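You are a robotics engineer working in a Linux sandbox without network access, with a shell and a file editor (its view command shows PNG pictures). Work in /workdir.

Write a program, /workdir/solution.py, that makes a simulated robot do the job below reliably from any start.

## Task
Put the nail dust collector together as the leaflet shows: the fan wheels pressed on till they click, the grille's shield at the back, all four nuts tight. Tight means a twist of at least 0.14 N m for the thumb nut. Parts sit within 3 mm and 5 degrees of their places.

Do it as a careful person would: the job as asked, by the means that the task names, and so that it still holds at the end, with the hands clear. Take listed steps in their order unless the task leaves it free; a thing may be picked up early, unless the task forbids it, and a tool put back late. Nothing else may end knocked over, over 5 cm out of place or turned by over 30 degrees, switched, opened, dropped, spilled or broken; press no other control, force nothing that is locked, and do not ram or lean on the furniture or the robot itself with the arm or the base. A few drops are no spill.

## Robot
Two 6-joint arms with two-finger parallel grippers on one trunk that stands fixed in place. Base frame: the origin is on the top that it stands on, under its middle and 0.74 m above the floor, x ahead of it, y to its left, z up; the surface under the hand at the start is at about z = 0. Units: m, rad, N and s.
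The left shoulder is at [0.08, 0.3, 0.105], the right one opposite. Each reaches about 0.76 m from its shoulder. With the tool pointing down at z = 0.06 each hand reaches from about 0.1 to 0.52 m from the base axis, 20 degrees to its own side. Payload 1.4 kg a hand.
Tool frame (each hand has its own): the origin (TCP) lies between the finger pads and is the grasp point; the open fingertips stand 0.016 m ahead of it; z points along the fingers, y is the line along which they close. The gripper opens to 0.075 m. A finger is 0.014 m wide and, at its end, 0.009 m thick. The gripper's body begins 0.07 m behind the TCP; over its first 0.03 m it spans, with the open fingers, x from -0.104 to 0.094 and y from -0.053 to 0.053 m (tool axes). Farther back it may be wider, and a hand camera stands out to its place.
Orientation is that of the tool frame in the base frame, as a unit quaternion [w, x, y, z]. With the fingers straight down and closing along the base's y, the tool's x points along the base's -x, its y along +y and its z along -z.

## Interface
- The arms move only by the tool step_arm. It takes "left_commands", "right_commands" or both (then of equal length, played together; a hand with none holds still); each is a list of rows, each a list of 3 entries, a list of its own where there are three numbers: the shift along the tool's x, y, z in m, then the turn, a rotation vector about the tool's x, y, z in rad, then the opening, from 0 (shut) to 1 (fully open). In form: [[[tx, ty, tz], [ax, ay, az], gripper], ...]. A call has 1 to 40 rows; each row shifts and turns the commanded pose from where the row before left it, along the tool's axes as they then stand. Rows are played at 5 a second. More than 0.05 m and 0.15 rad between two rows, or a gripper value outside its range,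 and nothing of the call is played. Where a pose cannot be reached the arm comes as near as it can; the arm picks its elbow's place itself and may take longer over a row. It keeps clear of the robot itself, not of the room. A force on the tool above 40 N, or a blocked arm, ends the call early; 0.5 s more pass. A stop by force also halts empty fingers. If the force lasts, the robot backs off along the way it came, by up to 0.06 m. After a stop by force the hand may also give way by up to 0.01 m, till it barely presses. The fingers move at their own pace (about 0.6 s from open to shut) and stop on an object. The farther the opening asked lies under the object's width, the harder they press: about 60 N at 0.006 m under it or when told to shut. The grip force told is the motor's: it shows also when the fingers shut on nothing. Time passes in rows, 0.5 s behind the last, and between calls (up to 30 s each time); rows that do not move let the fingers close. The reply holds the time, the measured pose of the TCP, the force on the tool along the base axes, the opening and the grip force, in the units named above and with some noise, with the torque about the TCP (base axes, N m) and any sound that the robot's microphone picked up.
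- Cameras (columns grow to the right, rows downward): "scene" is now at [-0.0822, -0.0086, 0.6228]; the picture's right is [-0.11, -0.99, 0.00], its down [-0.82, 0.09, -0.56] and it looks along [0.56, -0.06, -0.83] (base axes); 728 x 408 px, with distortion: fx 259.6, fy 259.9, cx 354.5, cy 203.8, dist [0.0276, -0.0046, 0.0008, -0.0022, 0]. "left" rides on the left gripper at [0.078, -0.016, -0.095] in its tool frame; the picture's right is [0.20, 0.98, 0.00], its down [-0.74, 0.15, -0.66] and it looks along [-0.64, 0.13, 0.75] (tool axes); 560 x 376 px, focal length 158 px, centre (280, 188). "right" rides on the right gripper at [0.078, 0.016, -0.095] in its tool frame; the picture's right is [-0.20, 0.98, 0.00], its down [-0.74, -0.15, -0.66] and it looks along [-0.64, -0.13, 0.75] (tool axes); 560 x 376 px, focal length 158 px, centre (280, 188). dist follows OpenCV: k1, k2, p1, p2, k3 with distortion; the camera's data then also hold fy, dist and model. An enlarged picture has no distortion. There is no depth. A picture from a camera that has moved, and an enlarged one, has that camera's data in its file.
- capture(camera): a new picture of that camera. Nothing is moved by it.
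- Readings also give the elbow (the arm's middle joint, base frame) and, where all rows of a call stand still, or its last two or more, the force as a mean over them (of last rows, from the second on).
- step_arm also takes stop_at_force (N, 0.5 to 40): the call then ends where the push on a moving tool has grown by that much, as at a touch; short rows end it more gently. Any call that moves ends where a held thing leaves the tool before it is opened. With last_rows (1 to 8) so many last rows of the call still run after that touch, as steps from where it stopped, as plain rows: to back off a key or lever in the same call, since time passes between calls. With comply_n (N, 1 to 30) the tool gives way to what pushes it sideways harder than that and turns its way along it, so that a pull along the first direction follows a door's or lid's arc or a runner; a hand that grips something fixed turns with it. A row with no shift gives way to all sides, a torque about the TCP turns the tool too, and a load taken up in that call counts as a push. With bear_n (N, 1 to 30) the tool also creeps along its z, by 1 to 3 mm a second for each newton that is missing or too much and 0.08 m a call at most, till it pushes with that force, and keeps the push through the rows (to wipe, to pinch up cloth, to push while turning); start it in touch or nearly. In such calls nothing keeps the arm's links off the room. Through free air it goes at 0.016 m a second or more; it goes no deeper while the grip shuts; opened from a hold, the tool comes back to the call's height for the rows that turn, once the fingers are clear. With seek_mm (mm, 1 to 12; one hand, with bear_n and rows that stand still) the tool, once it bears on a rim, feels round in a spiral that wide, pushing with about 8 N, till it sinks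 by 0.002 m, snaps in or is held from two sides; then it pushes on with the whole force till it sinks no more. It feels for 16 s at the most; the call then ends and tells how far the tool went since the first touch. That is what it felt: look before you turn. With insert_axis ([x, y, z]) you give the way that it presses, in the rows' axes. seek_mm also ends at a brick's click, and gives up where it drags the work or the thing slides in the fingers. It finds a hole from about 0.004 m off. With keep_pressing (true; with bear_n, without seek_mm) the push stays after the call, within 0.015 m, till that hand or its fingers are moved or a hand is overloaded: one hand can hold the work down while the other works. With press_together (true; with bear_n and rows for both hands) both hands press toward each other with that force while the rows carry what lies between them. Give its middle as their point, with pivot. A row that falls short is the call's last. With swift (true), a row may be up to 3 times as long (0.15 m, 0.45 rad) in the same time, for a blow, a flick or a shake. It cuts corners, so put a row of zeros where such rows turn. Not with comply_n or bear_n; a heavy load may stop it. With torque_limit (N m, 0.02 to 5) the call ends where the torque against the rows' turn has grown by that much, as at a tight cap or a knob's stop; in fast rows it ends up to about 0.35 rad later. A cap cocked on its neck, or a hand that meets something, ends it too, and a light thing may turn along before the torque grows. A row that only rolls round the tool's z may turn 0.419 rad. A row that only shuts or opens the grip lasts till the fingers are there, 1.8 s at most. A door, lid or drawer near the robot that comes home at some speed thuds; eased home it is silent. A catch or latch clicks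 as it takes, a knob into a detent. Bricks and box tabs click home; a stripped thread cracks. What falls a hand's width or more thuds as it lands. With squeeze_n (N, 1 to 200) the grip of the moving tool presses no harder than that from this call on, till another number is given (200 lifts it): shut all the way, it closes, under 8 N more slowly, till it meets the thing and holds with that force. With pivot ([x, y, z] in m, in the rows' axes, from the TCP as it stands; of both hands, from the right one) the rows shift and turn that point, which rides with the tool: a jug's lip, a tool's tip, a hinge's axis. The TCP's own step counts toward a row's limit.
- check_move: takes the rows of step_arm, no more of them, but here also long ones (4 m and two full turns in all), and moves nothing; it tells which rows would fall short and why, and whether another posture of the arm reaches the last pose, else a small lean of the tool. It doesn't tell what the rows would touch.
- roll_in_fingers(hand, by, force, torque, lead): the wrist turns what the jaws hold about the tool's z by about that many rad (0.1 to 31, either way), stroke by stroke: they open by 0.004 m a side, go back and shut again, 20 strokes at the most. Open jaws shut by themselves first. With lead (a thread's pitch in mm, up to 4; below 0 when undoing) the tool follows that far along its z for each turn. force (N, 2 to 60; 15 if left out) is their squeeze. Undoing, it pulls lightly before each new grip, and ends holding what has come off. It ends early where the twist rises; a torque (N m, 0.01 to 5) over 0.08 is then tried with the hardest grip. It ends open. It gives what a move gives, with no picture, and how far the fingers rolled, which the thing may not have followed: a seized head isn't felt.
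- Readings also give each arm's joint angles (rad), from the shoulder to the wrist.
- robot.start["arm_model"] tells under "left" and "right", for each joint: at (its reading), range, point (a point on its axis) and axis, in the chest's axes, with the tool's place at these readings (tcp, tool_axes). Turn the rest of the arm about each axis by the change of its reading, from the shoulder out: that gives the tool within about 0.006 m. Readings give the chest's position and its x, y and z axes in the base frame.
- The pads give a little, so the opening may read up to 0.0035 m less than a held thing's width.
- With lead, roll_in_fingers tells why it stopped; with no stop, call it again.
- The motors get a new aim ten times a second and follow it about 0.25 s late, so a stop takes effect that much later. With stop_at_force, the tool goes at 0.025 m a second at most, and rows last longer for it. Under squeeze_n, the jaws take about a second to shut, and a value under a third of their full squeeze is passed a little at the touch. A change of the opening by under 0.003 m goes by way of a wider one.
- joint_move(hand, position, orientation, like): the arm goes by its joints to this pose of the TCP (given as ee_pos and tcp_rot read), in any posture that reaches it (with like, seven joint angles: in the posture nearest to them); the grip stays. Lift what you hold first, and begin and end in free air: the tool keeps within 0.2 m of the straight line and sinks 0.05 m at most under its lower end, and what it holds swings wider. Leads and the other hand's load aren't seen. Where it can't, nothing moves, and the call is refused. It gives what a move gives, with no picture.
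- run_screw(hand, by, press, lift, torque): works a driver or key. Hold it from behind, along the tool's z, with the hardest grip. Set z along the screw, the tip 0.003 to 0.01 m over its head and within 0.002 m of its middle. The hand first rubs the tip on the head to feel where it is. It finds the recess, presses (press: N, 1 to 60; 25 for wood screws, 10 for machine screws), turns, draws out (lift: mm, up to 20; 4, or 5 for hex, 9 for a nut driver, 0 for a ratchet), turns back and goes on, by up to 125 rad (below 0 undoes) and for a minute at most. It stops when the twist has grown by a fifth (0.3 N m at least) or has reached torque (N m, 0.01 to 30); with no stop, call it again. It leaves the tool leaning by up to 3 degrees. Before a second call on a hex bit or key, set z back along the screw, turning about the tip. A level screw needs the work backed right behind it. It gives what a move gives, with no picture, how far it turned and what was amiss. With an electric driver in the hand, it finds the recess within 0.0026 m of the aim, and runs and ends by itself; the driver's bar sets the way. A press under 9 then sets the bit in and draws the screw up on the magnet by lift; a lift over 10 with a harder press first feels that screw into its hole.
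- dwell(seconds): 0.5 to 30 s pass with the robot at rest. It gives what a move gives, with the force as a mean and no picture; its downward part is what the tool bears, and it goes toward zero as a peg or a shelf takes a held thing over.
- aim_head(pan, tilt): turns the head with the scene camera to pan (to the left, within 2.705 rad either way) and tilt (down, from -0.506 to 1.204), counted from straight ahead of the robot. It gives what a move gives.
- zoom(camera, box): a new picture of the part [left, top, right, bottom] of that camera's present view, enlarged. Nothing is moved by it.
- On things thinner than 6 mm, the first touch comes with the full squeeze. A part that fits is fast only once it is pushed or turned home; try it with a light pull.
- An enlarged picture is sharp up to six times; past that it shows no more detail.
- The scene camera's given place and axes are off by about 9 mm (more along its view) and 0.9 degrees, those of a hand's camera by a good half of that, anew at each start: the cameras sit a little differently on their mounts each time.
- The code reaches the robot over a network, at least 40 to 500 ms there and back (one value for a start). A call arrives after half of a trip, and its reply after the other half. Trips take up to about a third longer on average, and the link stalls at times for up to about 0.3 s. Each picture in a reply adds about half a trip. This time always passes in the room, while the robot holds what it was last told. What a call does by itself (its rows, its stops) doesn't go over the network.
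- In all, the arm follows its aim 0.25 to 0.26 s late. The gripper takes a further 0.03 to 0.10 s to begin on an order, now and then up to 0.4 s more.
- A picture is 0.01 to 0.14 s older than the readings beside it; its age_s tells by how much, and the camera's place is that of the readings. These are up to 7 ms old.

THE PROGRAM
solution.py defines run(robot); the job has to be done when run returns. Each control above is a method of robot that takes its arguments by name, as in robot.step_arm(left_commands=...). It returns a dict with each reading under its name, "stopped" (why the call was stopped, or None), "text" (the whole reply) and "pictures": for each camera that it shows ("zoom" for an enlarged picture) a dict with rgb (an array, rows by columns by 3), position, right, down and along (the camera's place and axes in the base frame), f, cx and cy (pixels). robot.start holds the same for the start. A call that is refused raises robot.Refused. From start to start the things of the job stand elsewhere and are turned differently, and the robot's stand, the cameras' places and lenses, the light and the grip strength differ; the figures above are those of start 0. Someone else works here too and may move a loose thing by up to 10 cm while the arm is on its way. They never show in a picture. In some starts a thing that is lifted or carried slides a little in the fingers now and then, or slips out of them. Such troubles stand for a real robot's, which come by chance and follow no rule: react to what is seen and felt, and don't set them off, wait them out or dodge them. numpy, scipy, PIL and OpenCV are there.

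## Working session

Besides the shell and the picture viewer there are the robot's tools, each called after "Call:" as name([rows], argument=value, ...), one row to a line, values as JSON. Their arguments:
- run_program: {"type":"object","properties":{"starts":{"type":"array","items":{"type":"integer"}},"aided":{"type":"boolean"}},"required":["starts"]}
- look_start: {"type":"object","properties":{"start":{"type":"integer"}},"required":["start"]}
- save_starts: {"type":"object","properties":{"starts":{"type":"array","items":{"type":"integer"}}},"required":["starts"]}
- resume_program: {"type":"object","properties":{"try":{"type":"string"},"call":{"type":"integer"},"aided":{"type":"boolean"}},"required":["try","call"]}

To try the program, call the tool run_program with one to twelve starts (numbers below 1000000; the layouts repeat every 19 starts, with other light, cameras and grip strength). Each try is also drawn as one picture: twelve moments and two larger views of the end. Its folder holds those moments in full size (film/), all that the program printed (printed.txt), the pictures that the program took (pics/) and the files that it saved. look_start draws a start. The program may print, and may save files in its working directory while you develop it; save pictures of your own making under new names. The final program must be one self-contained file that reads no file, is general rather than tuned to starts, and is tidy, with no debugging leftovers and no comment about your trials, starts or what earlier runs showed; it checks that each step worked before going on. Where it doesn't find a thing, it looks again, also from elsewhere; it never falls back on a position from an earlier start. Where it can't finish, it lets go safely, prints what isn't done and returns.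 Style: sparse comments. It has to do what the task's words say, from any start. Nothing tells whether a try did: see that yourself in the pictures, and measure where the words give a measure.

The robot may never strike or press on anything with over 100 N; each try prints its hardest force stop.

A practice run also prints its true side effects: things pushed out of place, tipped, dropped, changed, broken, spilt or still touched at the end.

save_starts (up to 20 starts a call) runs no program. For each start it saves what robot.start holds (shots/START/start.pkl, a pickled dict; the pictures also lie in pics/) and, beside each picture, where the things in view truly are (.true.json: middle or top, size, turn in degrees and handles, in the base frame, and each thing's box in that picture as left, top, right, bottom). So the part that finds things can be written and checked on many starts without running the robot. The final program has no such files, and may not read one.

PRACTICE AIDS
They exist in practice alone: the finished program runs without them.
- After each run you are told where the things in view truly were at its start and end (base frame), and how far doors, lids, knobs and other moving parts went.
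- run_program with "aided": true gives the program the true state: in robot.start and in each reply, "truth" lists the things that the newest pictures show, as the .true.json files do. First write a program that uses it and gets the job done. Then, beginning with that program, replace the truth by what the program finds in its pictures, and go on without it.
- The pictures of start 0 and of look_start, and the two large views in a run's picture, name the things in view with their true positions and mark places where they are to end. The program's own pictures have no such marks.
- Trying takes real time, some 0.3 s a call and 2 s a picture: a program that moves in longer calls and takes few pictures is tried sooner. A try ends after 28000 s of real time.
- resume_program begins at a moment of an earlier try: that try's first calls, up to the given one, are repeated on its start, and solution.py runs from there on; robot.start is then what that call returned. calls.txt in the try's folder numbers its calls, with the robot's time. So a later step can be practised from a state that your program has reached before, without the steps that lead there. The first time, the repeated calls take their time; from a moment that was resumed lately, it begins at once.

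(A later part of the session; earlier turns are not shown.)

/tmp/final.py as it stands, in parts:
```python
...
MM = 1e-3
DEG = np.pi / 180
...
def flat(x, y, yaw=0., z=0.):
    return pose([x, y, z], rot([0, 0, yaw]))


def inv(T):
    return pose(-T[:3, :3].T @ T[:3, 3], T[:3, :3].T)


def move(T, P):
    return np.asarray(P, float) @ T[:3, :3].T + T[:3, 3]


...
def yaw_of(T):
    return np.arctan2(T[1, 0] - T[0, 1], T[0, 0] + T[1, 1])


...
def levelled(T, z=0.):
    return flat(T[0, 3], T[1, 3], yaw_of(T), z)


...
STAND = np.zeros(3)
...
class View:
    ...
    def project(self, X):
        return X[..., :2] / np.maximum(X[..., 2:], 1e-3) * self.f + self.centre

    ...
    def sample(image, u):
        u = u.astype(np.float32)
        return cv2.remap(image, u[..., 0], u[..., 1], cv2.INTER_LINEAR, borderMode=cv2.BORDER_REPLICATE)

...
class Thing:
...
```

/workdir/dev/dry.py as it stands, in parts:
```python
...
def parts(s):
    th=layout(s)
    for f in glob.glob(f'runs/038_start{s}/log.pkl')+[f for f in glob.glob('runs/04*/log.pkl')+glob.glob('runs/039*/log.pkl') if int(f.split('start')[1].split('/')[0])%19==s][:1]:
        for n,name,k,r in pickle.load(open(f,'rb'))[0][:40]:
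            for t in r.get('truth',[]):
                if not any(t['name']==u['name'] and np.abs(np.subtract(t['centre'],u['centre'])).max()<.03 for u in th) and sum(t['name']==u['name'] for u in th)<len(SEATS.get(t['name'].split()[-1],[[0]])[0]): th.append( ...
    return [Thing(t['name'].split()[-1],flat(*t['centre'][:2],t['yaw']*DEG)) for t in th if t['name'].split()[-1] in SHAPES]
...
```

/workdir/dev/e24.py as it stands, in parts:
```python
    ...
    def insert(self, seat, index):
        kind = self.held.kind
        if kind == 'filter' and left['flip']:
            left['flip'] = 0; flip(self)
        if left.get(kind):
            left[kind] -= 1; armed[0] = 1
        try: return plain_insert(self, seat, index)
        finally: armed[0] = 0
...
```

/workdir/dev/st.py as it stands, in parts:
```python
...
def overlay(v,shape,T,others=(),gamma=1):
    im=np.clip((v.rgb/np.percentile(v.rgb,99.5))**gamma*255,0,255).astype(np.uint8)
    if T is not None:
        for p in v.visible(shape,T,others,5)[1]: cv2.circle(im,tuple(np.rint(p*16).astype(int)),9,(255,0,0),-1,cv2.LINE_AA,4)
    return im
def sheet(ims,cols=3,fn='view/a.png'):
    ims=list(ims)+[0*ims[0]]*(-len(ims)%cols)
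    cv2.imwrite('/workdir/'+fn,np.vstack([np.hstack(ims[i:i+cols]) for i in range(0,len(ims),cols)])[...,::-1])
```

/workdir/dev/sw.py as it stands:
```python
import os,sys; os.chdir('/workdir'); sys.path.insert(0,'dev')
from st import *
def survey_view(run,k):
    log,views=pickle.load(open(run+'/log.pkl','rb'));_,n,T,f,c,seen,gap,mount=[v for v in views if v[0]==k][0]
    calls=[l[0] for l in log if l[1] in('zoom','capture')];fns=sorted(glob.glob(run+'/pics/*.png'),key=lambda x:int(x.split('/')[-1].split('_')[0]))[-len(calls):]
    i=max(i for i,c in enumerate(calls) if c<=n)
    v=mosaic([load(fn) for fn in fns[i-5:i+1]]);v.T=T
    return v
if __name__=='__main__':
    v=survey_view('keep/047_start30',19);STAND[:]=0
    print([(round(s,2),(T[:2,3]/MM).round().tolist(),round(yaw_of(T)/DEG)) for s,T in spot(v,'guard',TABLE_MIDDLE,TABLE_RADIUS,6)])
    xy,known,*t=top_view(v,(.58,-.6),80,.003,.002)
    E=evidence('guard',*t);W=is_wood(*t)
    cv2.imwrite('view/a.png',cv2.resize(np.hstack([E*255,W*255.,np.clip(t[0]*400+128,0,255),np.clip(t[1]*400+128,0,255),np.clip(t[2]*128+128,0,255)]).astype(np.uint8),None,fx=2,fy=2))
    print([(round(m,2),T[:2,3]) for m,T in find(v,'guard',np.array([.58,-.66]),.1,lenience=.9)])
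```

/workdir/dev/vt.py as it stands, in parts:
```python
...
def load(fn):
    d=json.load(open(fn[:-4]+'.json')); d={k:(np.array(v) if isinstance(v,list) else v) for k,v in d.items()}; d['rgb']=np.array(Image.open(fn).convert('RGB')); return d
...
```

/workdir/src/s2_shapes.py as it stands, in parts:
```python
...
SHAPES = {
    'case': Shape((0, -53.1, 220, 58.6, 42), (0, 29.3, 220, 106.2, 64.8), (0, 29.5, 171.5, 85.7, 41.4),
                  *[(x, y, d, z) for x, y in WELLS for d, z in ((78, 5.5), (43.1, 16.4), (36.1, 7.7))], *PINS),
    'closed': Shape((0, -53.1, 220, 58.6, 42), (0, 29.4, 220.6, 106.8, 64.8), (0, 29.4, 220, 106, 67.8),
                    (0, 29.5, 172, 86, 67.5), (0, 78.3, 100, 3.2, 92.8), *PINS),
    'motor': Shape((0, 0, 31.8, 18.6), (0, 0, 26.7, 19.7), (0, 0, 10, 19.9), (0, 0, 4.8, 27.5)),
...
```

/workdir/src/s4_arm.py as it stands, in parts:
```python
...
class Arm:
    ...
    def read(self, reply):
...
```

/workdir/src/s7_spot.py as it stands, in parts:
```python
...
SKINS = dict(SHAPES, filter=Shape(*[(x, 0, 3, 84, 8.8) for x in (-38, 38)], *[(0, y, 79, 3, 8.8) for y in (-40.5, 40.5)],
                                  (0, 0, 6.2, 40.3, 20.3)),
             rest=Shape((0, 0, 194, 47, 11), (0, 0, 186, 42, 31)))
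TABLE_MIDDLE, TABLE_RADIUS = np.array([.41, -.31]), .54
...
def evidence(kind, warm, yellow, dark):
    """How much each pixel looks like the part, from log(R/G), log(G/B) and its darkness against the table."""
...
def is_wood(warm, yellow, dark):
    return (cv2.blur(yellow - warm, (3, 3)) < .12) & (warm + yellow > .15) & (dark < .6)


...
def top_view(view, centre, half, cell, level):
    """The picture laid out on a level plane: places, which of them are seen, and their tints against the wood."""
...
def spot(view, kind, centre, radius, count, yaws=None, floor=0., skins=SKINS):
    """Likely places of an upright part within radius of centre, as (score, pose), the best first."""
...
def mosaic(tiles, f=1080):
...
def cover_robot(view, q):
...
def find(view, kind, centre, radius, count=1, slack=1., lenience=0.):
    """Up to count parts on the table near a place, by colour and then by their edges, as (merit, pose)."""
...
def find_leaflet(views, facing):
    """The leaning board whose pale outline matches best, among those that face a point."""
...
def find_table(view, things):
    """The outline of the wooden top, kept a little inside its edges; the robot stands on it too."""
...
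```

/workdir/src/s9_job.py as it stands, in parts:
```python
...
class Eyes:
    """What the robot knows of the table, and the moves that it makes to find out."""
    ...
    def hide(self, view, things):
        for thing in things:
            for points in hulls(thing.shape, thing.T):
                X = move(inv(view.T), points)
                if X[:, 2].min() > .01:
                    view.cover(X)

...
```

View /workdir/view/a.png

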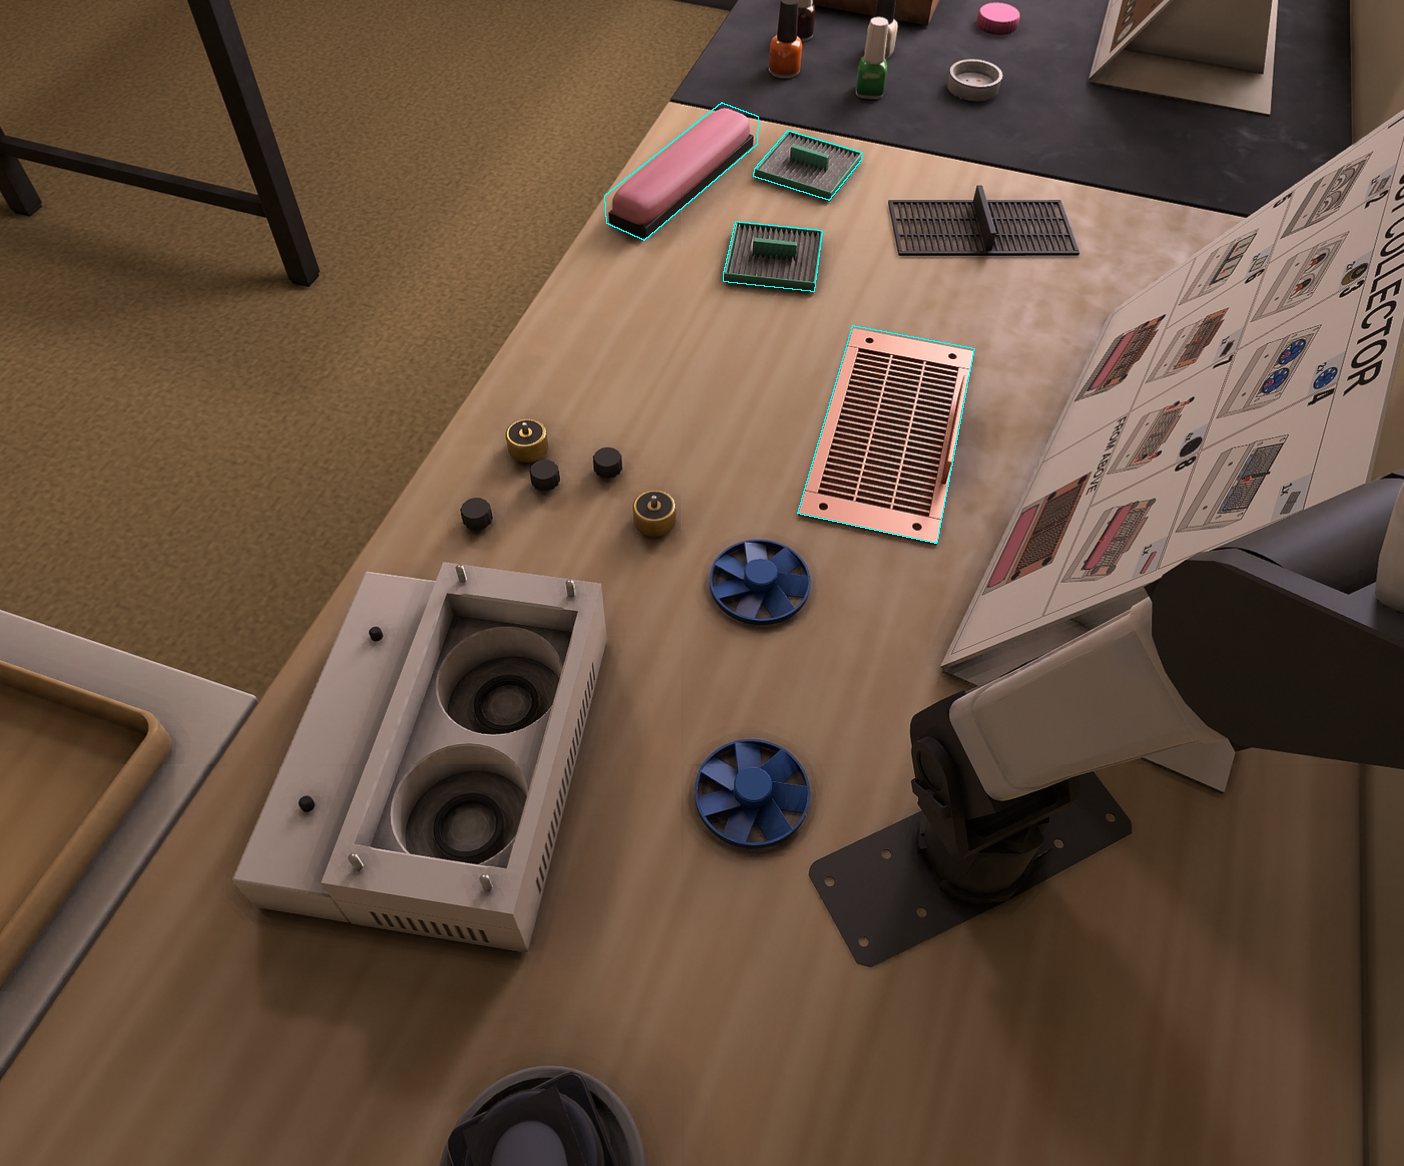

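```bash
cd /workdir; cat > dev/sx.py <<'E'
import os,sys; os.chdir('/workdir'); sys.path.insert(0,'dev')
from sw import *
run=sys.argv[1];STAND[:]=0
v=mosaic([load(run+f'/pics/{i:03d}_zoom.png') for i in range(5,11)])
views=[View(load(run+'/pics/000_scene.png')),View(load(sorted(glob.glob(run+'/pics/*_scene.png'))[1]))]
T=find(v,'case',TABLE_MIDDLE,.45,slack=6)[0][1]
v.T=levelled(T)@inv(T)@v.T
c=inv(views[1].T)@v.T
for o in views:o.T=o.T@c
L=find_leaflet(views,levelled(T)[:2,3]);print(L[:3,3],yaw_of(L)/DEG)
Eyes.hide(None,v,[Thing('leaflet',L)])
im=v.rgb.copy();im[(v.mask > 0) & (cv2.erode(v.mask, np.ones((3, 3))) == 0)] = (0, 255, 255)
ims=[cv2.resize(im,None,fx=.6,fy=.6)]
for o in views:
    Eyes.hide(None,o,[Thing('leaflet',L)]);im=o.rgb.copy();im[(o.mask > 0) & (cv2.erode(o.mask, np.ones((3, 3))) == 0)] = (0, 255, 255);ims.append(im)
r=np.vstack(ims[1:]);r=cv2.resize(r,None,fx=ims[0].shape[0]/r.shape[0],fy=ims[0].shape[0]/r.shape[0])
cv2.imwrite('view/a.png',np.hstack([ims[0],r])[...,::-1])
E
python3 dev/sx.py keep/047_start30
```

```text
[ 0.23 -0.57  0.  ] 125.80633972624845
```

View /workdir/view/a.png

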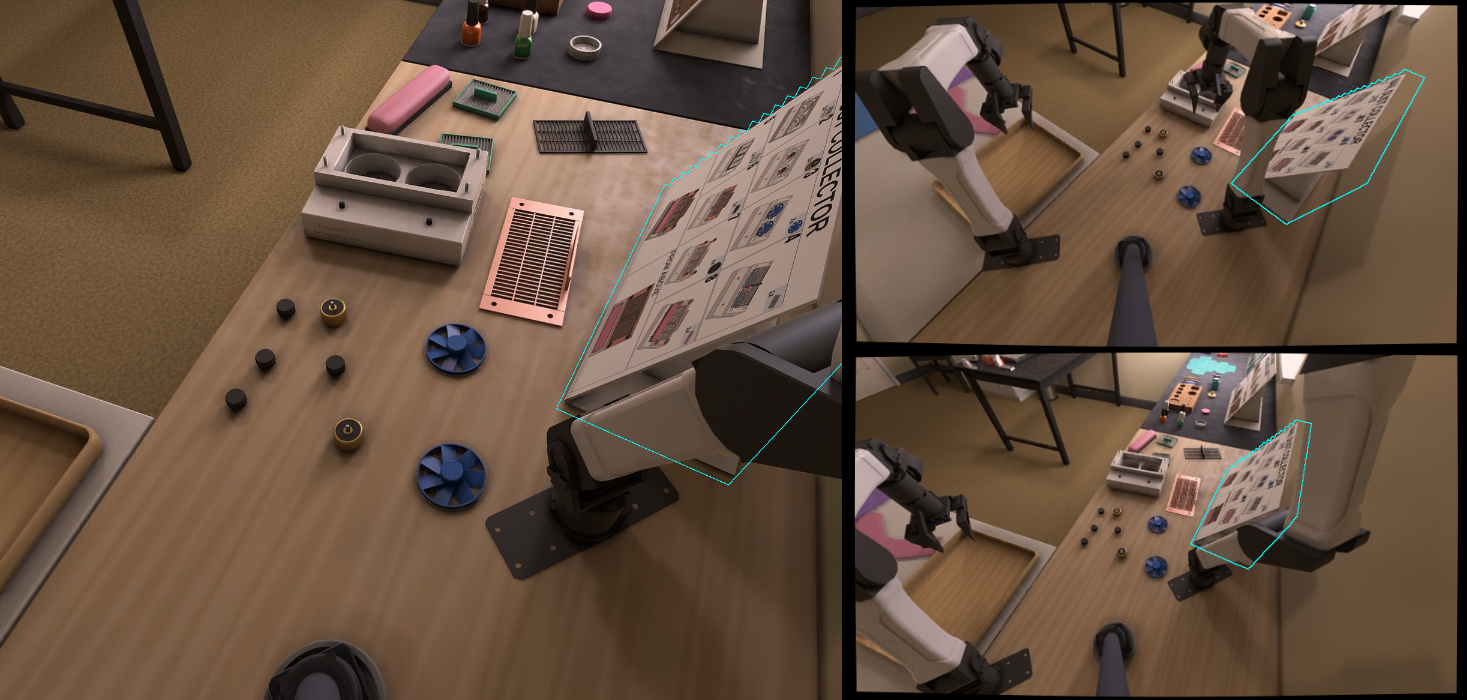

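```bash
cd /workdir; cat > dev/sx.py <<'E'
import os,sys; os.chdir('/workdir'); sys.path.insert(0,'dev')
from sw import *
run=sys.argv[1];STAND[:]=0
v=mosaic([load(run+f'/pics/{i:03d}_zoom.png') for i in range(5,11)])
cover_robot(v,np.array([0, -.35, .85, .3, 1.57, 0]))
views=[View(load(run+'/pics/000_scene.png')),View(load(sorted(glob.glob(run+'/pics/*_scene.png'))[1]))]
T=find(v,'case',TABLE_MIDDLE,.45,slack=6)[0][1]
v.T=levelled(T)@inv(T)@v.T
c=inv(views[1].T)@v.T
for o in views:o.T=o.T@c
L=find_leaflet(views,levelled(T)[:2,3]);print(L[:3,3],yaw_of(L)/DEG)
Eyes.hide(None,v,[Thing('leaflet',L),Thing('case',levelled(T))])
for kind in ('grille','rest','filter'):
    f=find(v,kind,TABLE_MIDDLE,TABLE_RADIUS,1+(kind=='filter'));print(kind,[(round(m,2),T[:3,3].round(3),round(yaw_of(T)/DEG)) for m,T in f])
    Eyes.hide(None,v,[Thing(kind,levelled(T)) for _,T in f])
print([(round(s,2),(T[:2,3]/MM).round().tolist(),round(yaw_of(T)/DEG)) for s,T in spot(v,'guard',TABLE_MIDDLE,TABLE_RADIUS,6)])
F=find(v,'guard',TABLE_MIDDLE,TABLE_RADIUS,1,lenience=.99)
print([(round(m,2),T[:3,3],yaw_of(T)/DEG) for m,T in F])
im=overlay(v,SHAPES['guard'],inv(v.T)@F[0][1]);im[(v.mask > 0) & (cv2.erode(v.mask, np.ones((3, 3))) == 0)] = (0, 255, 255)
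cv2.imwrite('view/a.png',im[50:500,700:1300,::-1])
E
python3 dev/sx.py keep/047_start30; cat src/s6_calib.py | head -40; grep -n -A22 "^def locate" src/*.py
```

```text
[ 0.23 -0.57  0.  ] 125.80633972624845
grille [(np.float64(0.5), array([ 0.4 , -0.44, -0.  ]), 139)]
rest [(np.float64(0.42), array([ 0.77, -0.43, -0.  ]), 120)]
filter [(np.float64(0.43), array([ 0.74, -0.55,  0.  ]), 126), (np.float64(0.17), array([ 0.63, -0.46, -0.  ]), 145)]
[(0.46, [882.0, -570.0], 45), (0.28, [862.0, -33.0], 175), (0.22, [464.0, -251.0], 35), (0.2, [195.0, -157.0], 40), (0.19, [393.0, -135.0], 10), (0.19, [823.0, -601.0], 60)]
[(np.float64(0.17), array([ 0.89, -0.57, -0.01]), np.float64(45.42657290370151))]


# ---------------------------------------------------------------- calibration on the case

DOWN = np.diag([-1., 1, -1])
GOOD = .45


def locate(view, shape, T, spread, span, others=(), enough=.6, rounds=2):
    """Searches span pixels round T (camera frame); returns the best pose, its quality and its information."""
    spread, random = np.asarray(spread, float), np.random.default_rng(0)
    best = T, 0., np.zeros((6, 6))
    for count in (0, 8, 24, 24, 24)[:rounds + 1]:
        guesses = [(T, best[0])[i % 2] @ twist(random.normal(size=6) * spread * 1.2) for i in range(count)] or [T]
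        starts = sorted((s for guess in guesses for s in view.search(shape, guess, span, others)), key=lambda s: -s[0])
        for _, start in starts[:2 + count // 8]:
            result = view.fit(shape, start, spread, (8, 5, 3, 2.5), others)
            if best[1] < result[1] < enough:
                result = max(result, view.fit(shape, result[0], spread, (10, 6, 4, 2.5), others), key=lambda r: r[1])
            best = max(best, result, key=lambda r: r[1])
            if best[1] > enough:
                break
        if best[1] > enough:
            break
    if shape.slatted and spread[0] > MM:
        # One slat looks like the next, so every place along them is tried.
        starts = [best[0] @ flat(x, 0) for x in (inv(best[0]) @ T)[0, 3] + np.arange(-.028, .029, .004)]
        best = max([view.fit(shape, start, spread, (10, 6, 3, 2.5), others) for start in starts] + [best], key=lambda r: r[1])
    return best


class Calibration:
    """Joint offsets (6), camera mount (6) and height of the stand (1), from views of the case on the table.

    The readings are taken to give the true place of the fingertips in the first posture.
    """
    SPREAD = np.r_[np.array([.5, .7, 1.3, 3.2, 1.8, 3]) * DEG, np.array([4, 4, 6]) * MM, [.5 * DEG] * 3, 3 * MM]

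    def __init__(self, arm):
        self.arm, self.home = arm, arm.reading
src/s6_calib.py:9:def locate(view, shape, T, spread, span, others=(), enough=.6, rounds=2):
src/s6_calib.py-10-    """Searches span pixels round T (camera frame); returns the best pose, its quality and its information."""
src/s6_calib.py-11-    spread, random = np.asarray(spread, float), np.random.default_rng(0)
src/s6_calib.py-12-    best = T, 0., np.zeros((6, 6))
src/s6_calib.py-13-    for count in (0, 8, 24, 24, 24)[:rounds + 1]:
src/s6_calib.py-14-        guesses = [(T, best[0])[i % 2] @ twist(random.normal(size=6) * spread * 1.2) for i in range(count)] or [T]
src/s6_calib.py-15-        starts = sorted((s for guess in guesses for s in view.search(shape, guess, span, others)), key=lambda s: -s[0])
src/s6_calib.py-16-        for _, start in starts[:2 + count // 8]:
src/s6_calib.py-17-            result = view.fit(shape, start, spread, (8, 5, 3, 2.5), others)
src/s6_calib.py-18-            if best[1] < result[1] < enough:
src/s6_calib.py-19-                result = max(result, view.fit(shape, result[0], spread, (10, 6, 4, 2.5), others), key=lambda r: r[1])
src/s6_calib.py-20-            best = max(best, result, key=lambda r: r[1])
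src/s6_calib.py-21-            if best[1] > enough:
src/s6_calib.py-22-                break
src/s6_calib.py-23-        if best[1] > enough:
src/s6_calib.py-24-            break
src/s6_calib.py-25-    if shape.slatted and spread[0] > MM:
src/s6_calib.py-26-        # One slat looks like the next, so every place along them is tried.
src/s6_calib.py-27-        starts = [best[0] @ flat(x, 0) for x in (inv(best[0]) @ T)[0, 3] + np.arange(-.028, .029, .004)]
src/s6_calib.py-28-        best = max([view.fit(shape, start, spread, (10, 6, 3, 2.5), others) for start in starts] + [best], key=lambda r: r[1])
src/s6_calib.py-29-    return best
src/s6_calib.py-30-
src/s6_calib.py-31-
```

```bash
cd /workdir; cat >> dev/sx.py <<'E'
shape=SKINS['guard'];cell=np.clip(shape.half.max() / 30, .0015, .005);pad = int((np.hypot(*shape.half) + shape.top + .012) / cell)
xy,known,*t=top_view(v,TABLE_MIDDLE,int(TABLE_RADIUS/cell)+pad,cell,.002)
E=evidence('guard',*t)*known;W=is_wood(*t)&known
i=np.unravel_index(np.linalg.norm(xy-[.585,-.655],axis=2).argmin(),known.shape)
print([np.median(a[i[0]-8:i[0]+8,i[1]-8:i[1]+8]).round(2) for a in (*t,E)])
cv2.imwrite('view/a.png',np.hstack([E*255,W*255.,np.clip(t[2]*128+128,0,255)*known]).astype(np.uint8))
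E
python3 dev/sx.py keep/047_start30 | tail -1
```

```text
[np.float64(0.07), np.float64(-0.09), np.float32(0.83), np.float32(1.0)]
```

View /workdir/view/a.png

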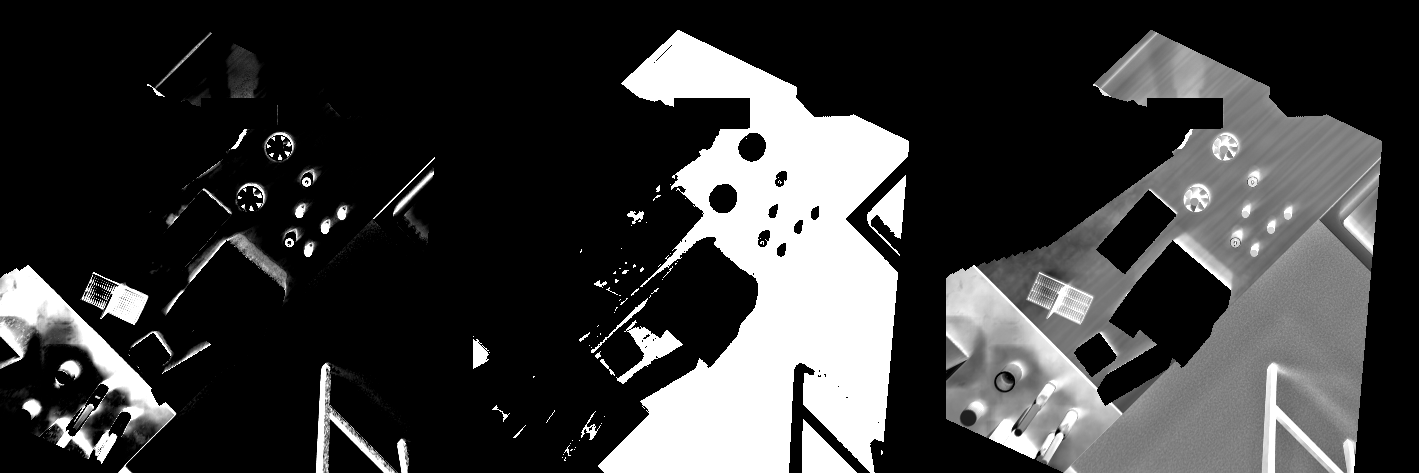

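```bash
cd /workdir; nproc; ls runs | sed 's/_.*//' | sort | uniq -c | tr '\n' ' '; ls runs/04[0-7]_*/pics/010_zoom.png | wc -l; ls runs/03*/pics/010_zoom.png | wc -l; cat src/s8_plan.py
```

```text
2
      1 002       1 003       1 004       3 005       3 006       2 007       1 008       2 009       2 010       1 011      10 012       1 013       2 014       6 015       2 016       1 017       1 018       1 019       1 020       1 021       1 022       1 023       1 024       1 025       1 026       1 027       1 028       1 029       1 030       1 031       1 032       1 033       1 034       1 035       1 036       1 037      12 038      12 039      12 040       1 041      12 042      12 043      12 044      12 045      12 046      12 047 72
0


# ---------------------------------------------------------------- grasps and places

TIP = .016
# Width between the pads, the point that they take (y, z), the top of what they take, and the ways they may close.
HOLDS = {
    'case': (10.4, (-18.6, 52), 65, (0, 180)),
    'motor': (32, (0, 17), 20, range(0, 360, 15)),
    'wheel': (23.3, (0, 13), 16, range(0, 360, 15)),
    'guard': (5.2, (0, 12), 22, (90, 270)),
    'filter': (6.2, (0, 15.5), 21, (90, 270)),
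    'grille': (3.2, (48.8, 12), 28, (0, 180)),
    'nut': (21.5, (0, 9), 16, range(0, 360, 15)),
    'rest': (46, (0, 25), 36, (0, 180)),
}
# Places in the case, how far above its place a part first meets the case, and from how far it may slide home.
SEATS = {
    'motor': ([(x, y, 5.4) for x, y in WELLS], 11, 2.5),
    'wheel': ([(x, y, 23) for x, y in WELLS], 10, 2),
    'guard': ([(0, 29.5, 40)], 24.8, 0),
    'filter': ([(-43.6, 29.5, 43), (43.6, 29.5, 43)], 21.8, 0),
    'grille': ([(0, 29.5, 64.8)], 14.2, 0),
    'nut': ([(x, y, 67.8) for x, y in STUDS], 11.2, 5),
    'rest': ([(0, -57, 42.8)], 8, 0),
}
# The hand's tilt that keeps the fingers' broad backs off the wells.
TILTS = {'motor': -18, 'wheel': -8}
# Where the fingertips may press to drag a part.
PRESS = {
    'motor': [(0, 0, 27.5)],
    'wheel': [(0, 0, 16)],
    'guard': [(x, 0, 2.8) for x in (-68, -35, 35, 68)],
    'filter': [(x, y, 8.8) for x in (-15, 15) for y in (-12, 0, 12)],
    'grille': [(x, 0, 3) for x in (-70, 0, 70)],
    'nut': [(0, 0, 16.4)],
    'rest': [(x, 0, 35) for x in (-60, -30, 0, 30, 60)],
}


def width_of(kind):
    return HOLDS[kind][0] * MM


def turns_of(kind, step=15):
    """The turns about its upright axis that leave a part looking the same."""
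    if SHAPES[kind].round:
        return [flat(0, 0, a * DEG) for a in range(0, 360, step)]
    return [np.eye(4)] if kind in ONE_WAY else [np.eye(4), flat(0, 0, np.pi)]


def hold(kind, yaw, tilt, side=0.):
    """The tool's pose in the part's frame."""
    y, z = np.array(HOLDS[kind][1]) * MM
    # Long parts are taken off their middle, so that the camera sees their near end.
    aside = {'grille': .024, 'rest': .016}.get(kind, 0)
    return flat(0, y, yaw, z) @ pose([-aside, 0, 0], DOWN @ rot([0, tilt, 0]) @ rot([side, 0, 0])) @ pose((.005 - TIP) * UP)


def righted(kind, G):
    """A hold with its tilt cut down to what the hand can do at the table; a fallen part tips the rest of the way."""
    return hold(kind, np.arctan2(-G[0, 1], G[1, 1]), np.clip(np.arctan2(G[2, 0], -G[2, 2]), -36 * DEG, 20 * DEG))


def strain(q):
    """Grows as the joints near their limits."""
    room = np.minimum(q - Q_LOW, Q_HIGH - q) / [.3, .3, .5, .15, .3, .3]
    return (np.maximum(1 - room, 0) ** 2).sum() * 2 + .15 * abs(q[5])


class Room:
    """Judges tool poses against the things that stand around."""

    def __init__(self, things, fixed, gap, margins=(.004, .008, .012)):
        self.tight = Relief(things, fixed, margins[0])
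        self.wider = [Relief(things, fixed, margin, .006) for margin in margins[1:]]
        self.hand = hand_points(gap)
        self.sightline = np.linspace([0, 0, TIP], CAMERA[:3, 3], 12)

    def cost(self, T):
        q = ik(T)
        if q is None:
            return np.inf
        P, folded = arm_points(q, self.hand)[0], fold(q, self.hand)
        P[:, 2] -= .08 * np.clip(np.linalg.norm(P - T[:3, 3], axis=1) - .04, 0, .12)
        if folded < .03 or self.tight.clearance(P) < 0:
            return np.inf
        crowded = np.mean([relief.clearance(P) < 0 for relief in self.wider]) + 70 * max(.06 - folded, 0)
        return strain(q) + 1.5 * crowded + 2 * (self.tight.clearance(move(T, self.sightline)) < 0)


def near_robot(T):
    return np.hypot(*T[:2, 3]) < .19 or reach_of(T) < .18


def ranked_holds(kind, T, room, tilts=range(-40, 41, 8), sides=(0,)):
    """Feasible holds as (cost, tool pose in the part's frame), the cheapest first."""
    options = []
    for penalty, tilt in sorted((abs(tilt - TILTS.get(kind, 0)) / 8 + 2 * (abs(tilt + 4) > 15), tilt) for tilt in tilts):
        if options and min(o[0] for o in options) < penalty - 2 and not near_robot(T):
            break
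        for yaw, side in product(HOLDS[kind][3], sides):
            G = hold(kind, yaw * DEG, tilt * DEG, side * DEG)
            # A fallen part is taken with the pads side by side.
            slant = 0 if side else abs((T @ G)[2, 1])
            cost = room.cost(T @ G) + penalty + abs(side) / 8 + 8 * slant if slant < .45 else np.inf
            options += [(cost, G)] * int(cost < np.inf)
    return sorted(options, key=lambda o: o[0])


def fallen_holds(thing, room):
    """What has tipped over is taken at its middle, so that the hand can turn it far; the rest as deep as there is room."""
    kind, T = thing.kind, thing.T
    if kind in TUMBLERS and lean_of(T) > 20 * DEG:
        poses = [pose(np.maximum(thing.middle, [-np.inf, -np.inf, .0115]) - move(T, HOLDS[kind][1][1] * MM * UP)) @ T]
    else:
        poses = [T @ pose(share * (HOLDS[kind][2] - HOLDS[kind][1][1] + 5) * MM * UP) for share in (0, .25, .5)]
    tilts = range(-176, 177, 8) if len(poses) == 1 else range(-40, 41, 8)
    return [(cost + 2 * i, inv(T) @ P @ G) for i, P in enumerate(poses) for cost, G in ranked_holds(kind, P, room, tilts)]


def pinches(thing, room):
    """Holds on the rim of an overturned plate, as (cost, the tool's pose as it reaches in, and once the plate lies in line)."""
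    half, options = np.r_[thing.shape.half, thing.shape.prisms[0][-1] / 2], []
    for side, along, swing, dive, roll in product(range(0, 360, 90), (-.7, 0, .7), (-35, 0, 35), (10, 20, 30, 40), (0, 180)):
        rim = pose(rot([0, 0, side * DEG]) @ [along, 1, 1] * half, rot([0, 0, (side + swing) * DEG]) @ rot([np.pi / 2, 0, 0]))
        G = rim @ pose([0, -.003 * dive * DEG, .008], rot([-dive * DEG, 0, 0])) @ flat(0, 0, roll * DEG, -.008)
        cost = room.cost(thing.T @ G) + dive / 10 + abs(swing) / 35 + abs(along)
        if cost < np.inf:
            options.append((cost + room.cost(thing.T @ G @ pose(-.03 * UP)), G, rim @ flat(0, 0, roll * DEG)))
    return sorted(options, key=lambda o: o[0])


def propped(shape, place, G):
    """A plate pinched by G, standing steeply on its far edge, so that it falls flat at a place when let go."""
    T = place @ pose(R=rot(np.cross(UP, G[:3, 2]) * 50 * DEG))
    return raised(T, -move(T, shape.sole)[:, 2].min())


def best_turn(kind, place, G, room, step=15):
    """The cost and pose of the easiest way to set a part, held by G, at a place."""
    tool = raised(place, SEATS[kind][2] * MM)
    return min([(room.cost(tool @ turn @ G), place @ turn) for turn in turns_of(kind, step)], key=lambda o: o[0])


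def dip(q, depth):
    """The turn of the shoulder alone that lowers the tool by depth; the other joints then stay stuck where they are."""
    return SHOULDER * depth / max(reach_of(fk(q)) - .02, .1)


def lookouts(target, relief, distance, seed=0):
    """Postures from which the hand camera sees a point, as (cost, posture)."""
    random, hand, found = np.random.default_rng(seed), hand_points(OPEN), []
    facing = rot([0, 0, np.arctan2(*(target[:2] - FOOT)[::-1])])
    for side, lean, roll, u, v, far in random.uniform([-.7, -1.35, -1.9, -1, -.8, .85], [.7, .2, 1.9, 1, -.3, 1.25], (2500, 6)):
        R = facing @ rot([side, lean, 0]) @ DOWN @ rot([0, 0, roll])
        ray = CAMERA[:3, :3] @ unit([u, v, 1])
        slant = np.arccos(-R[2] @ ray)
        q = ik(pose(target - R @ (ray * far * distance + CAMERA[:3, 3]), R)) if slant < 1.05 else None
        if q is None or q[1] < FARTHEST_BACK or relief.clearance(arm_points(q, hand)[0]) < .035:
            continue
        hidden = relief.clearance(target - np.outer(np.linspace(.25, 1, 10), R @ ray * distance)) < 0
        found.append((2 * slant ** 2 + u * u + 8 * (v + .5) ** 2 + 3 * hidden + strain(q) / 3, q))
        if len(found) == 70:
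            break
    return found


def footprint(shape, T, margin=0.):
    if shape.round:
        a = np.linspace(0, 2 * np.pi, 12, endpoint=False)
        rim = np.c_[np.cos(a), np.sin(a)] * (shape.half + margin)
    else:
        rim = np.array([[1, 1], [1, -1], [-1, -1], [-1, 1]]) * (shape.half + margin)
    return move(T, np.c_[rim, np.zeros(len(rim))])[:, :2].astype(np.float32)


def overlap(a, b):
    return cv2.intersectConvexConvex(a / MM, b / MM)[0]


def inside(hull, points):
    return all(cv2.pointPolygonTest(hull, (float(x), float(y)), False) >= 0 for x, y in points)


def case_places(case, others, pinned, fixed, table):
    """Places for the case with every stud in easy reach, and the parts in the way of each; the best first."""
    options = []
    prints = [footprint(t.shape, t.T) for t in others]
    blocked = Relief([], fixed, .03)
    for reach in (.27, .29, .31, .33, .35):
        for bearing in np.arange(0, 56, 5) * DEG:
            for flip in (0, np.pi):
                for skewed in (0, -12, 12, -24, 24):
                    T = flat(*polar(reach, bearing), bearing + np.pi / 2 + flip + skewed * DEG)
                    far = max(reach_of(T @ pose([x * MM, y * MM, 0])) for x, y in STUDS)
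                    if far > .37 or not inside(table, footprint(case.shape, T)) or blocked.at(move(T, case.shape.sole)).any():
                        continue
                    area = footprint(case.shape, T, .022)
                    clash = [t for t, p in zip(others, prints) if overlap(area, p) > 0]
                    cost = (sum({'nut': 1, 'motor': 1, 'wheel': 1.3}.get(t.kind, 20) for t in clash) + abs(skewed) / 30
                            + abs(reach - .33) * 15 + abs(wrap(yaw_of(T) - yaw_of(case.T))) + (flip > 0))
                    options += [(cost, T, clash)] * (not any(t in pinned for t in clash))
    return sorted(options, key=lambda o: o[0])


def free_places(thing, others, fixed, table, keep_off=()):
    """Clear places on the table for a part as (cost, pose), the best first."""
    taken = (Relief(others, fixed).map > 0).astype(np.uint8)
    outside = np.ones_like(taken)
    cv2.fillConvexPoly(outside, Relief.cell(table)[:, ::-1].astype(np.int32), 0)
    for area in keep_off:
        cv2.fillConvexPoly(taken, Relief.cell(area)[:, ::-1].astype(np.int32), 1)
    space = cv2.distanceTransform(1 - taken, cv2.DIST_L2, 3) * Relief.CELL
    space = np.minimum(space, cv2.distanceTransform(1 - outside, cv2.DIST_L2, 3) * Relief.CELL + .01) * (1 - outside)
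    options = []
    for yaw in [0] if thing.shape.round else np.arange(0, 360, 20) * DEG:
        sole = thing.shape.sole[:, :2] @ rot([0, 0, yaw])[:2, :2].T
        for reach in np.arange(.17, .52, .02):
            for bearing in np.arange(-25, 115, 1.1 / reach) * DEG:
                xy = polar(reach, bearing)
                room = space[tuple(Relief.cell(sole + xy).T)].min()
                if room > .012 and np.hypot(*xy) > .13:
                    options.append((.05 / min(room, .04) + 4 * np.linalg.norm(xy - thing.T[:2, 3])
                                    + 25 * max(abs(reach - .32) - .06, 0) + 2 * (np.hypot(*xy) < .19), xy, yaw))
    return [(cost, flat(*xy, yaw)) for cost, xy, yaw in sorted(options, key=lambda o: o[0])[:400]]


def plan_drag(thing, others, fixed, table):
    """The shift that best brings a part to where it can be gripped."""
    relief = Relief(others, fixed, .008)
    room = Room(others, fixed, width_of(thing.kind) + .025, (.008, .016))
    sole = move(thing.T, thing.shape.sole)
    options = []
    for turn in (np.arange(-80, 81, 10) if reach_of(thing.T) > .24 else np.arange(0, 360, 15)) * DEG:
        way = -rot([0, 0, bearing_of(thing.T) + turn])[0] * [1, -1, 0]
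        bumps = 0
        for length in np.arange(.02, .33, .02):
            T = pose(way * length) @ thing.T
            heights = relief.at(sole + way * length)
            if heights.max() > .045 or not inside(table, [T[:2, 3]]):
                break
            bumps += np.mean(heights > 0)
            holds = ranked_holds(thing.kind, T, room, range(-32, 33, 8)) if reach_of(T) < .62 else []
            cost = holds[0][0] if holds else 8 + 40 * max(reach_of(T) - .45, 0)
            options.append((cost + 10 * length + 60 * bumps + 3 * (bumps > 0), way * length))
            if cost < 1:
                break
    return min(options, key=lambda o: o[0]) if options else (np.inf, None)


def plan_press(thing, step, room):
    """The pose from which the shut fingertips best press on a part to drag it."""
    options = []
    for point, side, tilt, roll in product(np.array(PRESS[thing.kind]) * MM, np.array([0, 20, -20, -40, -60]) * DEG,
                                           np.arange(0, 70, 5) * DEG, (1.5, -1.5, 0)):
        touch = move(thing.T, point)
        R = rot([0, 0, bearing_of(thing.T) + side]) @ rot([0, -tilt, 0]) @ DOWN @ rot([0, 0, roll])
        T = pose(touch + (.001 + .009 * np.sin(tilt)) * UP - R[:, 2] * TIP, R)
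        q = ik(T)
        if q is not None:
            # Swung far to the right, the shoulder comes close to the leaflet.
            options.append((2 * tilt + abs(side) + (roll == 0) + 20 * np.linalg.norm(touch[:2] - FOOT)
                            + 60 * np.hypot(*point[:2]) + 15 * max(-.42 - q[0], 0), T))
    best = np.inf, None
    for cost, T in sorted(options, key=lambda o: o[0]):
        if cost < best[0]:
            best = min(best, (cost + sum(room.cost(pose(step * k) @ T) for k in (0, .5, 1)), T), key=lambda o: o[0])
    return best[1]ls: cannot access 'runs/03*/pics/010_zoom.png': No such file or directory
```

```bash
cd /workdir; cat > dev/sy.py <<'E'
import os,sys; os.chdir('/workdir'); sys.path.insert(0,'dev')
from sw import *
STAND[:]=0
KN={'fan wheel':'wheel','guard':'guard','filter':'filter','grille':'grille','nut':'nut','rest':'rest','motor':'motor','case':'case','leaflet':'leaflet'}
def first(run):
    log,_=pickle.load(open(run+'/log.pkl','rb'))
    tr={}
    for l in log[:10]:
        for t in l[3].get('truth',[]): tr[t['name']]=t
    if not tr: return
    v=mosaic([load(run+f'/pics/{i:03d}_zoom.png') for i in range(5,11)])
    cover_robot(v,np.array([0, -.35, .85, .3, 1.57, 0]))
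    return v,tr
if __name__=='__main__':
    out=[]
    for run in sorted(glob.glob('runs/04*')):
        if not os.path.exists(run+'/pics/010_zoom.png') or not os.path.exists(run+'/log.pkl'): continue
        r=first(run)
        if not r: continue
        v,tr=r
        if not out: print(list(tr))
        L=[t for n,t in tr.items() if 'leaflet' in n][0]
        Eyes.hide(None,v,[Thing('leaflet',flat(*L['centre'][:2],L['yaw']*DEG))])
        xy,known,*t=top_view(v,TABLE_MIDDLE,130,.005,0.)
        out.append((run,tr,known,np.float16(t),xy.astype(np.float32),v.sample(v.rgb,v.project(move(inv(v.T),np.dstack([xy,0*xy[...,0]])))),find_table(v,[])))
    pickle.dump(out,open('/tmp/tops.pkl','wb'));print(len(out))
    ims=[]
    for run,tr,known,t,xy,rgb,tab in out:
        im=rgb*known[...,None];im=np.ascontiguousarray(im[20:-10,30:-20]);full=np.ascontiguousarray(rgb*known[...,None])
        cv2.polylines(full,[((tab-xy[0,0])/.005)[:,::-1].astype(np.int32)],True,(255,0,0));cv2.putText(full,run[5:],(40,35),0,.5,(255,255,0))
        ims.append(cv2.resize(full[20:-10,20:-20],(176,184)))
    sheet(ims,10)
E
time python3 dev/sy.py
```

```text
['dust collector case', 'pleated filter', 'fan motor', 'fan guard', 'top grille', 'wrist rest', 'fan wheel', 'thumb nut', 'bamboo tray']Traceback (most recent call last):
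  File "/workdir/dev/sy.py", line 22, in <module>
    L=[t for n,t in tr.items() if 'leaflet' in n][0]
      ~~~~~~~~~~~~~~~~~~~~~~~~~~~~~~~~~~~~~~~~~~~^^^
IndexError: list index out of range

real	0m0.517s
user	0m0.338s
sys	0m0.191s
```

View /workdir/view/a.png

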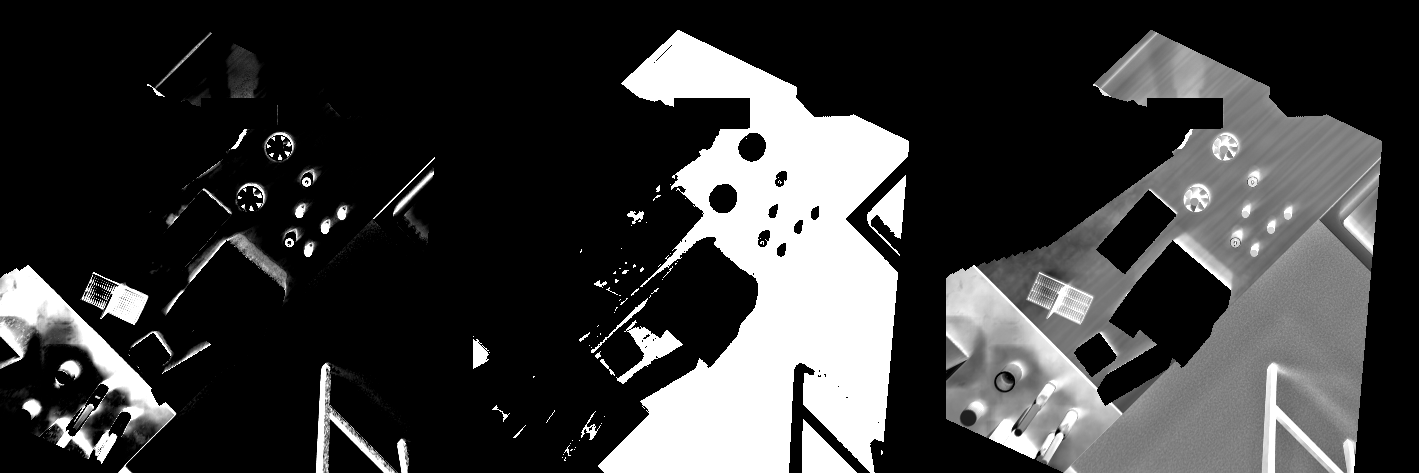

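```bash
cd /workdir; python3 - <<'E'
s=open('dev/sy.py').read()
s=s.replace("""    tr={}
    for l in log[:10]:
        for t in l[3].get('truth',[]): tr[t['name']]=t
""","""    tr=[]
    for l in log[:10]:
        for t in l[3].get('truth',[]):
            if not any(o['name']==t['name'] and np.allclose(o.get('centre',o.get('top')),t.get('centre',t.get('top')),atol=.005) for o in tr): tr.append(t)
    tr+=[t for l in log for t in l[3].get('truth',[]) if 'leaflet' in t['name']][:1]*bool(tr)
""")
s=s.replace("if not out: print(list(tr))","if not out: print(tr[:3])")
s=s.replace("""        L=[t for n,t in tr.items() if 'leaflet' in n][0]
        Eyes.hide(None,v,[Thing('leaflet',flat(*L['centre'][:2],L['yaw']*DEG))])""","""        Eyes.hide(None,v,[Thing('leaflet',flat(*L['centre'][:2],L['yaw']*DEG)) for L in tr if 'leaflet' in L['name']])""")
open('dev/sy.py','w').write(s)
E
time python3 dev/sy.py
```

```text
[{'name': 'dust collector case', 'centre': [0.48, -0.216, 0.041], 'size': [0.22, 0.165, 0.081], 'yaw': 142.0, 'tilt': 0, 'foot_top_z': [0.0, 0.081]}, {'name': 'pleated filter', 'centre': [0.565, -0.407, 0.011], 'size': [0.079, 0.084, 0.021], 'yaw': 146.0, 'tilt': 0, 'foot_top_z': [0.0, 0.021]}, {'name': 'fan motor', 'centre': [0.332, -0.06, 0.014], 'size': [0.032, 0.032, 0.028], 'yaw': 15.0, 'tilt': 0, 'foot_top_z': [0.0, 0.028]}]
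60
real	0m11.418s
user	0m11.391s
sys	0m1.080s
```

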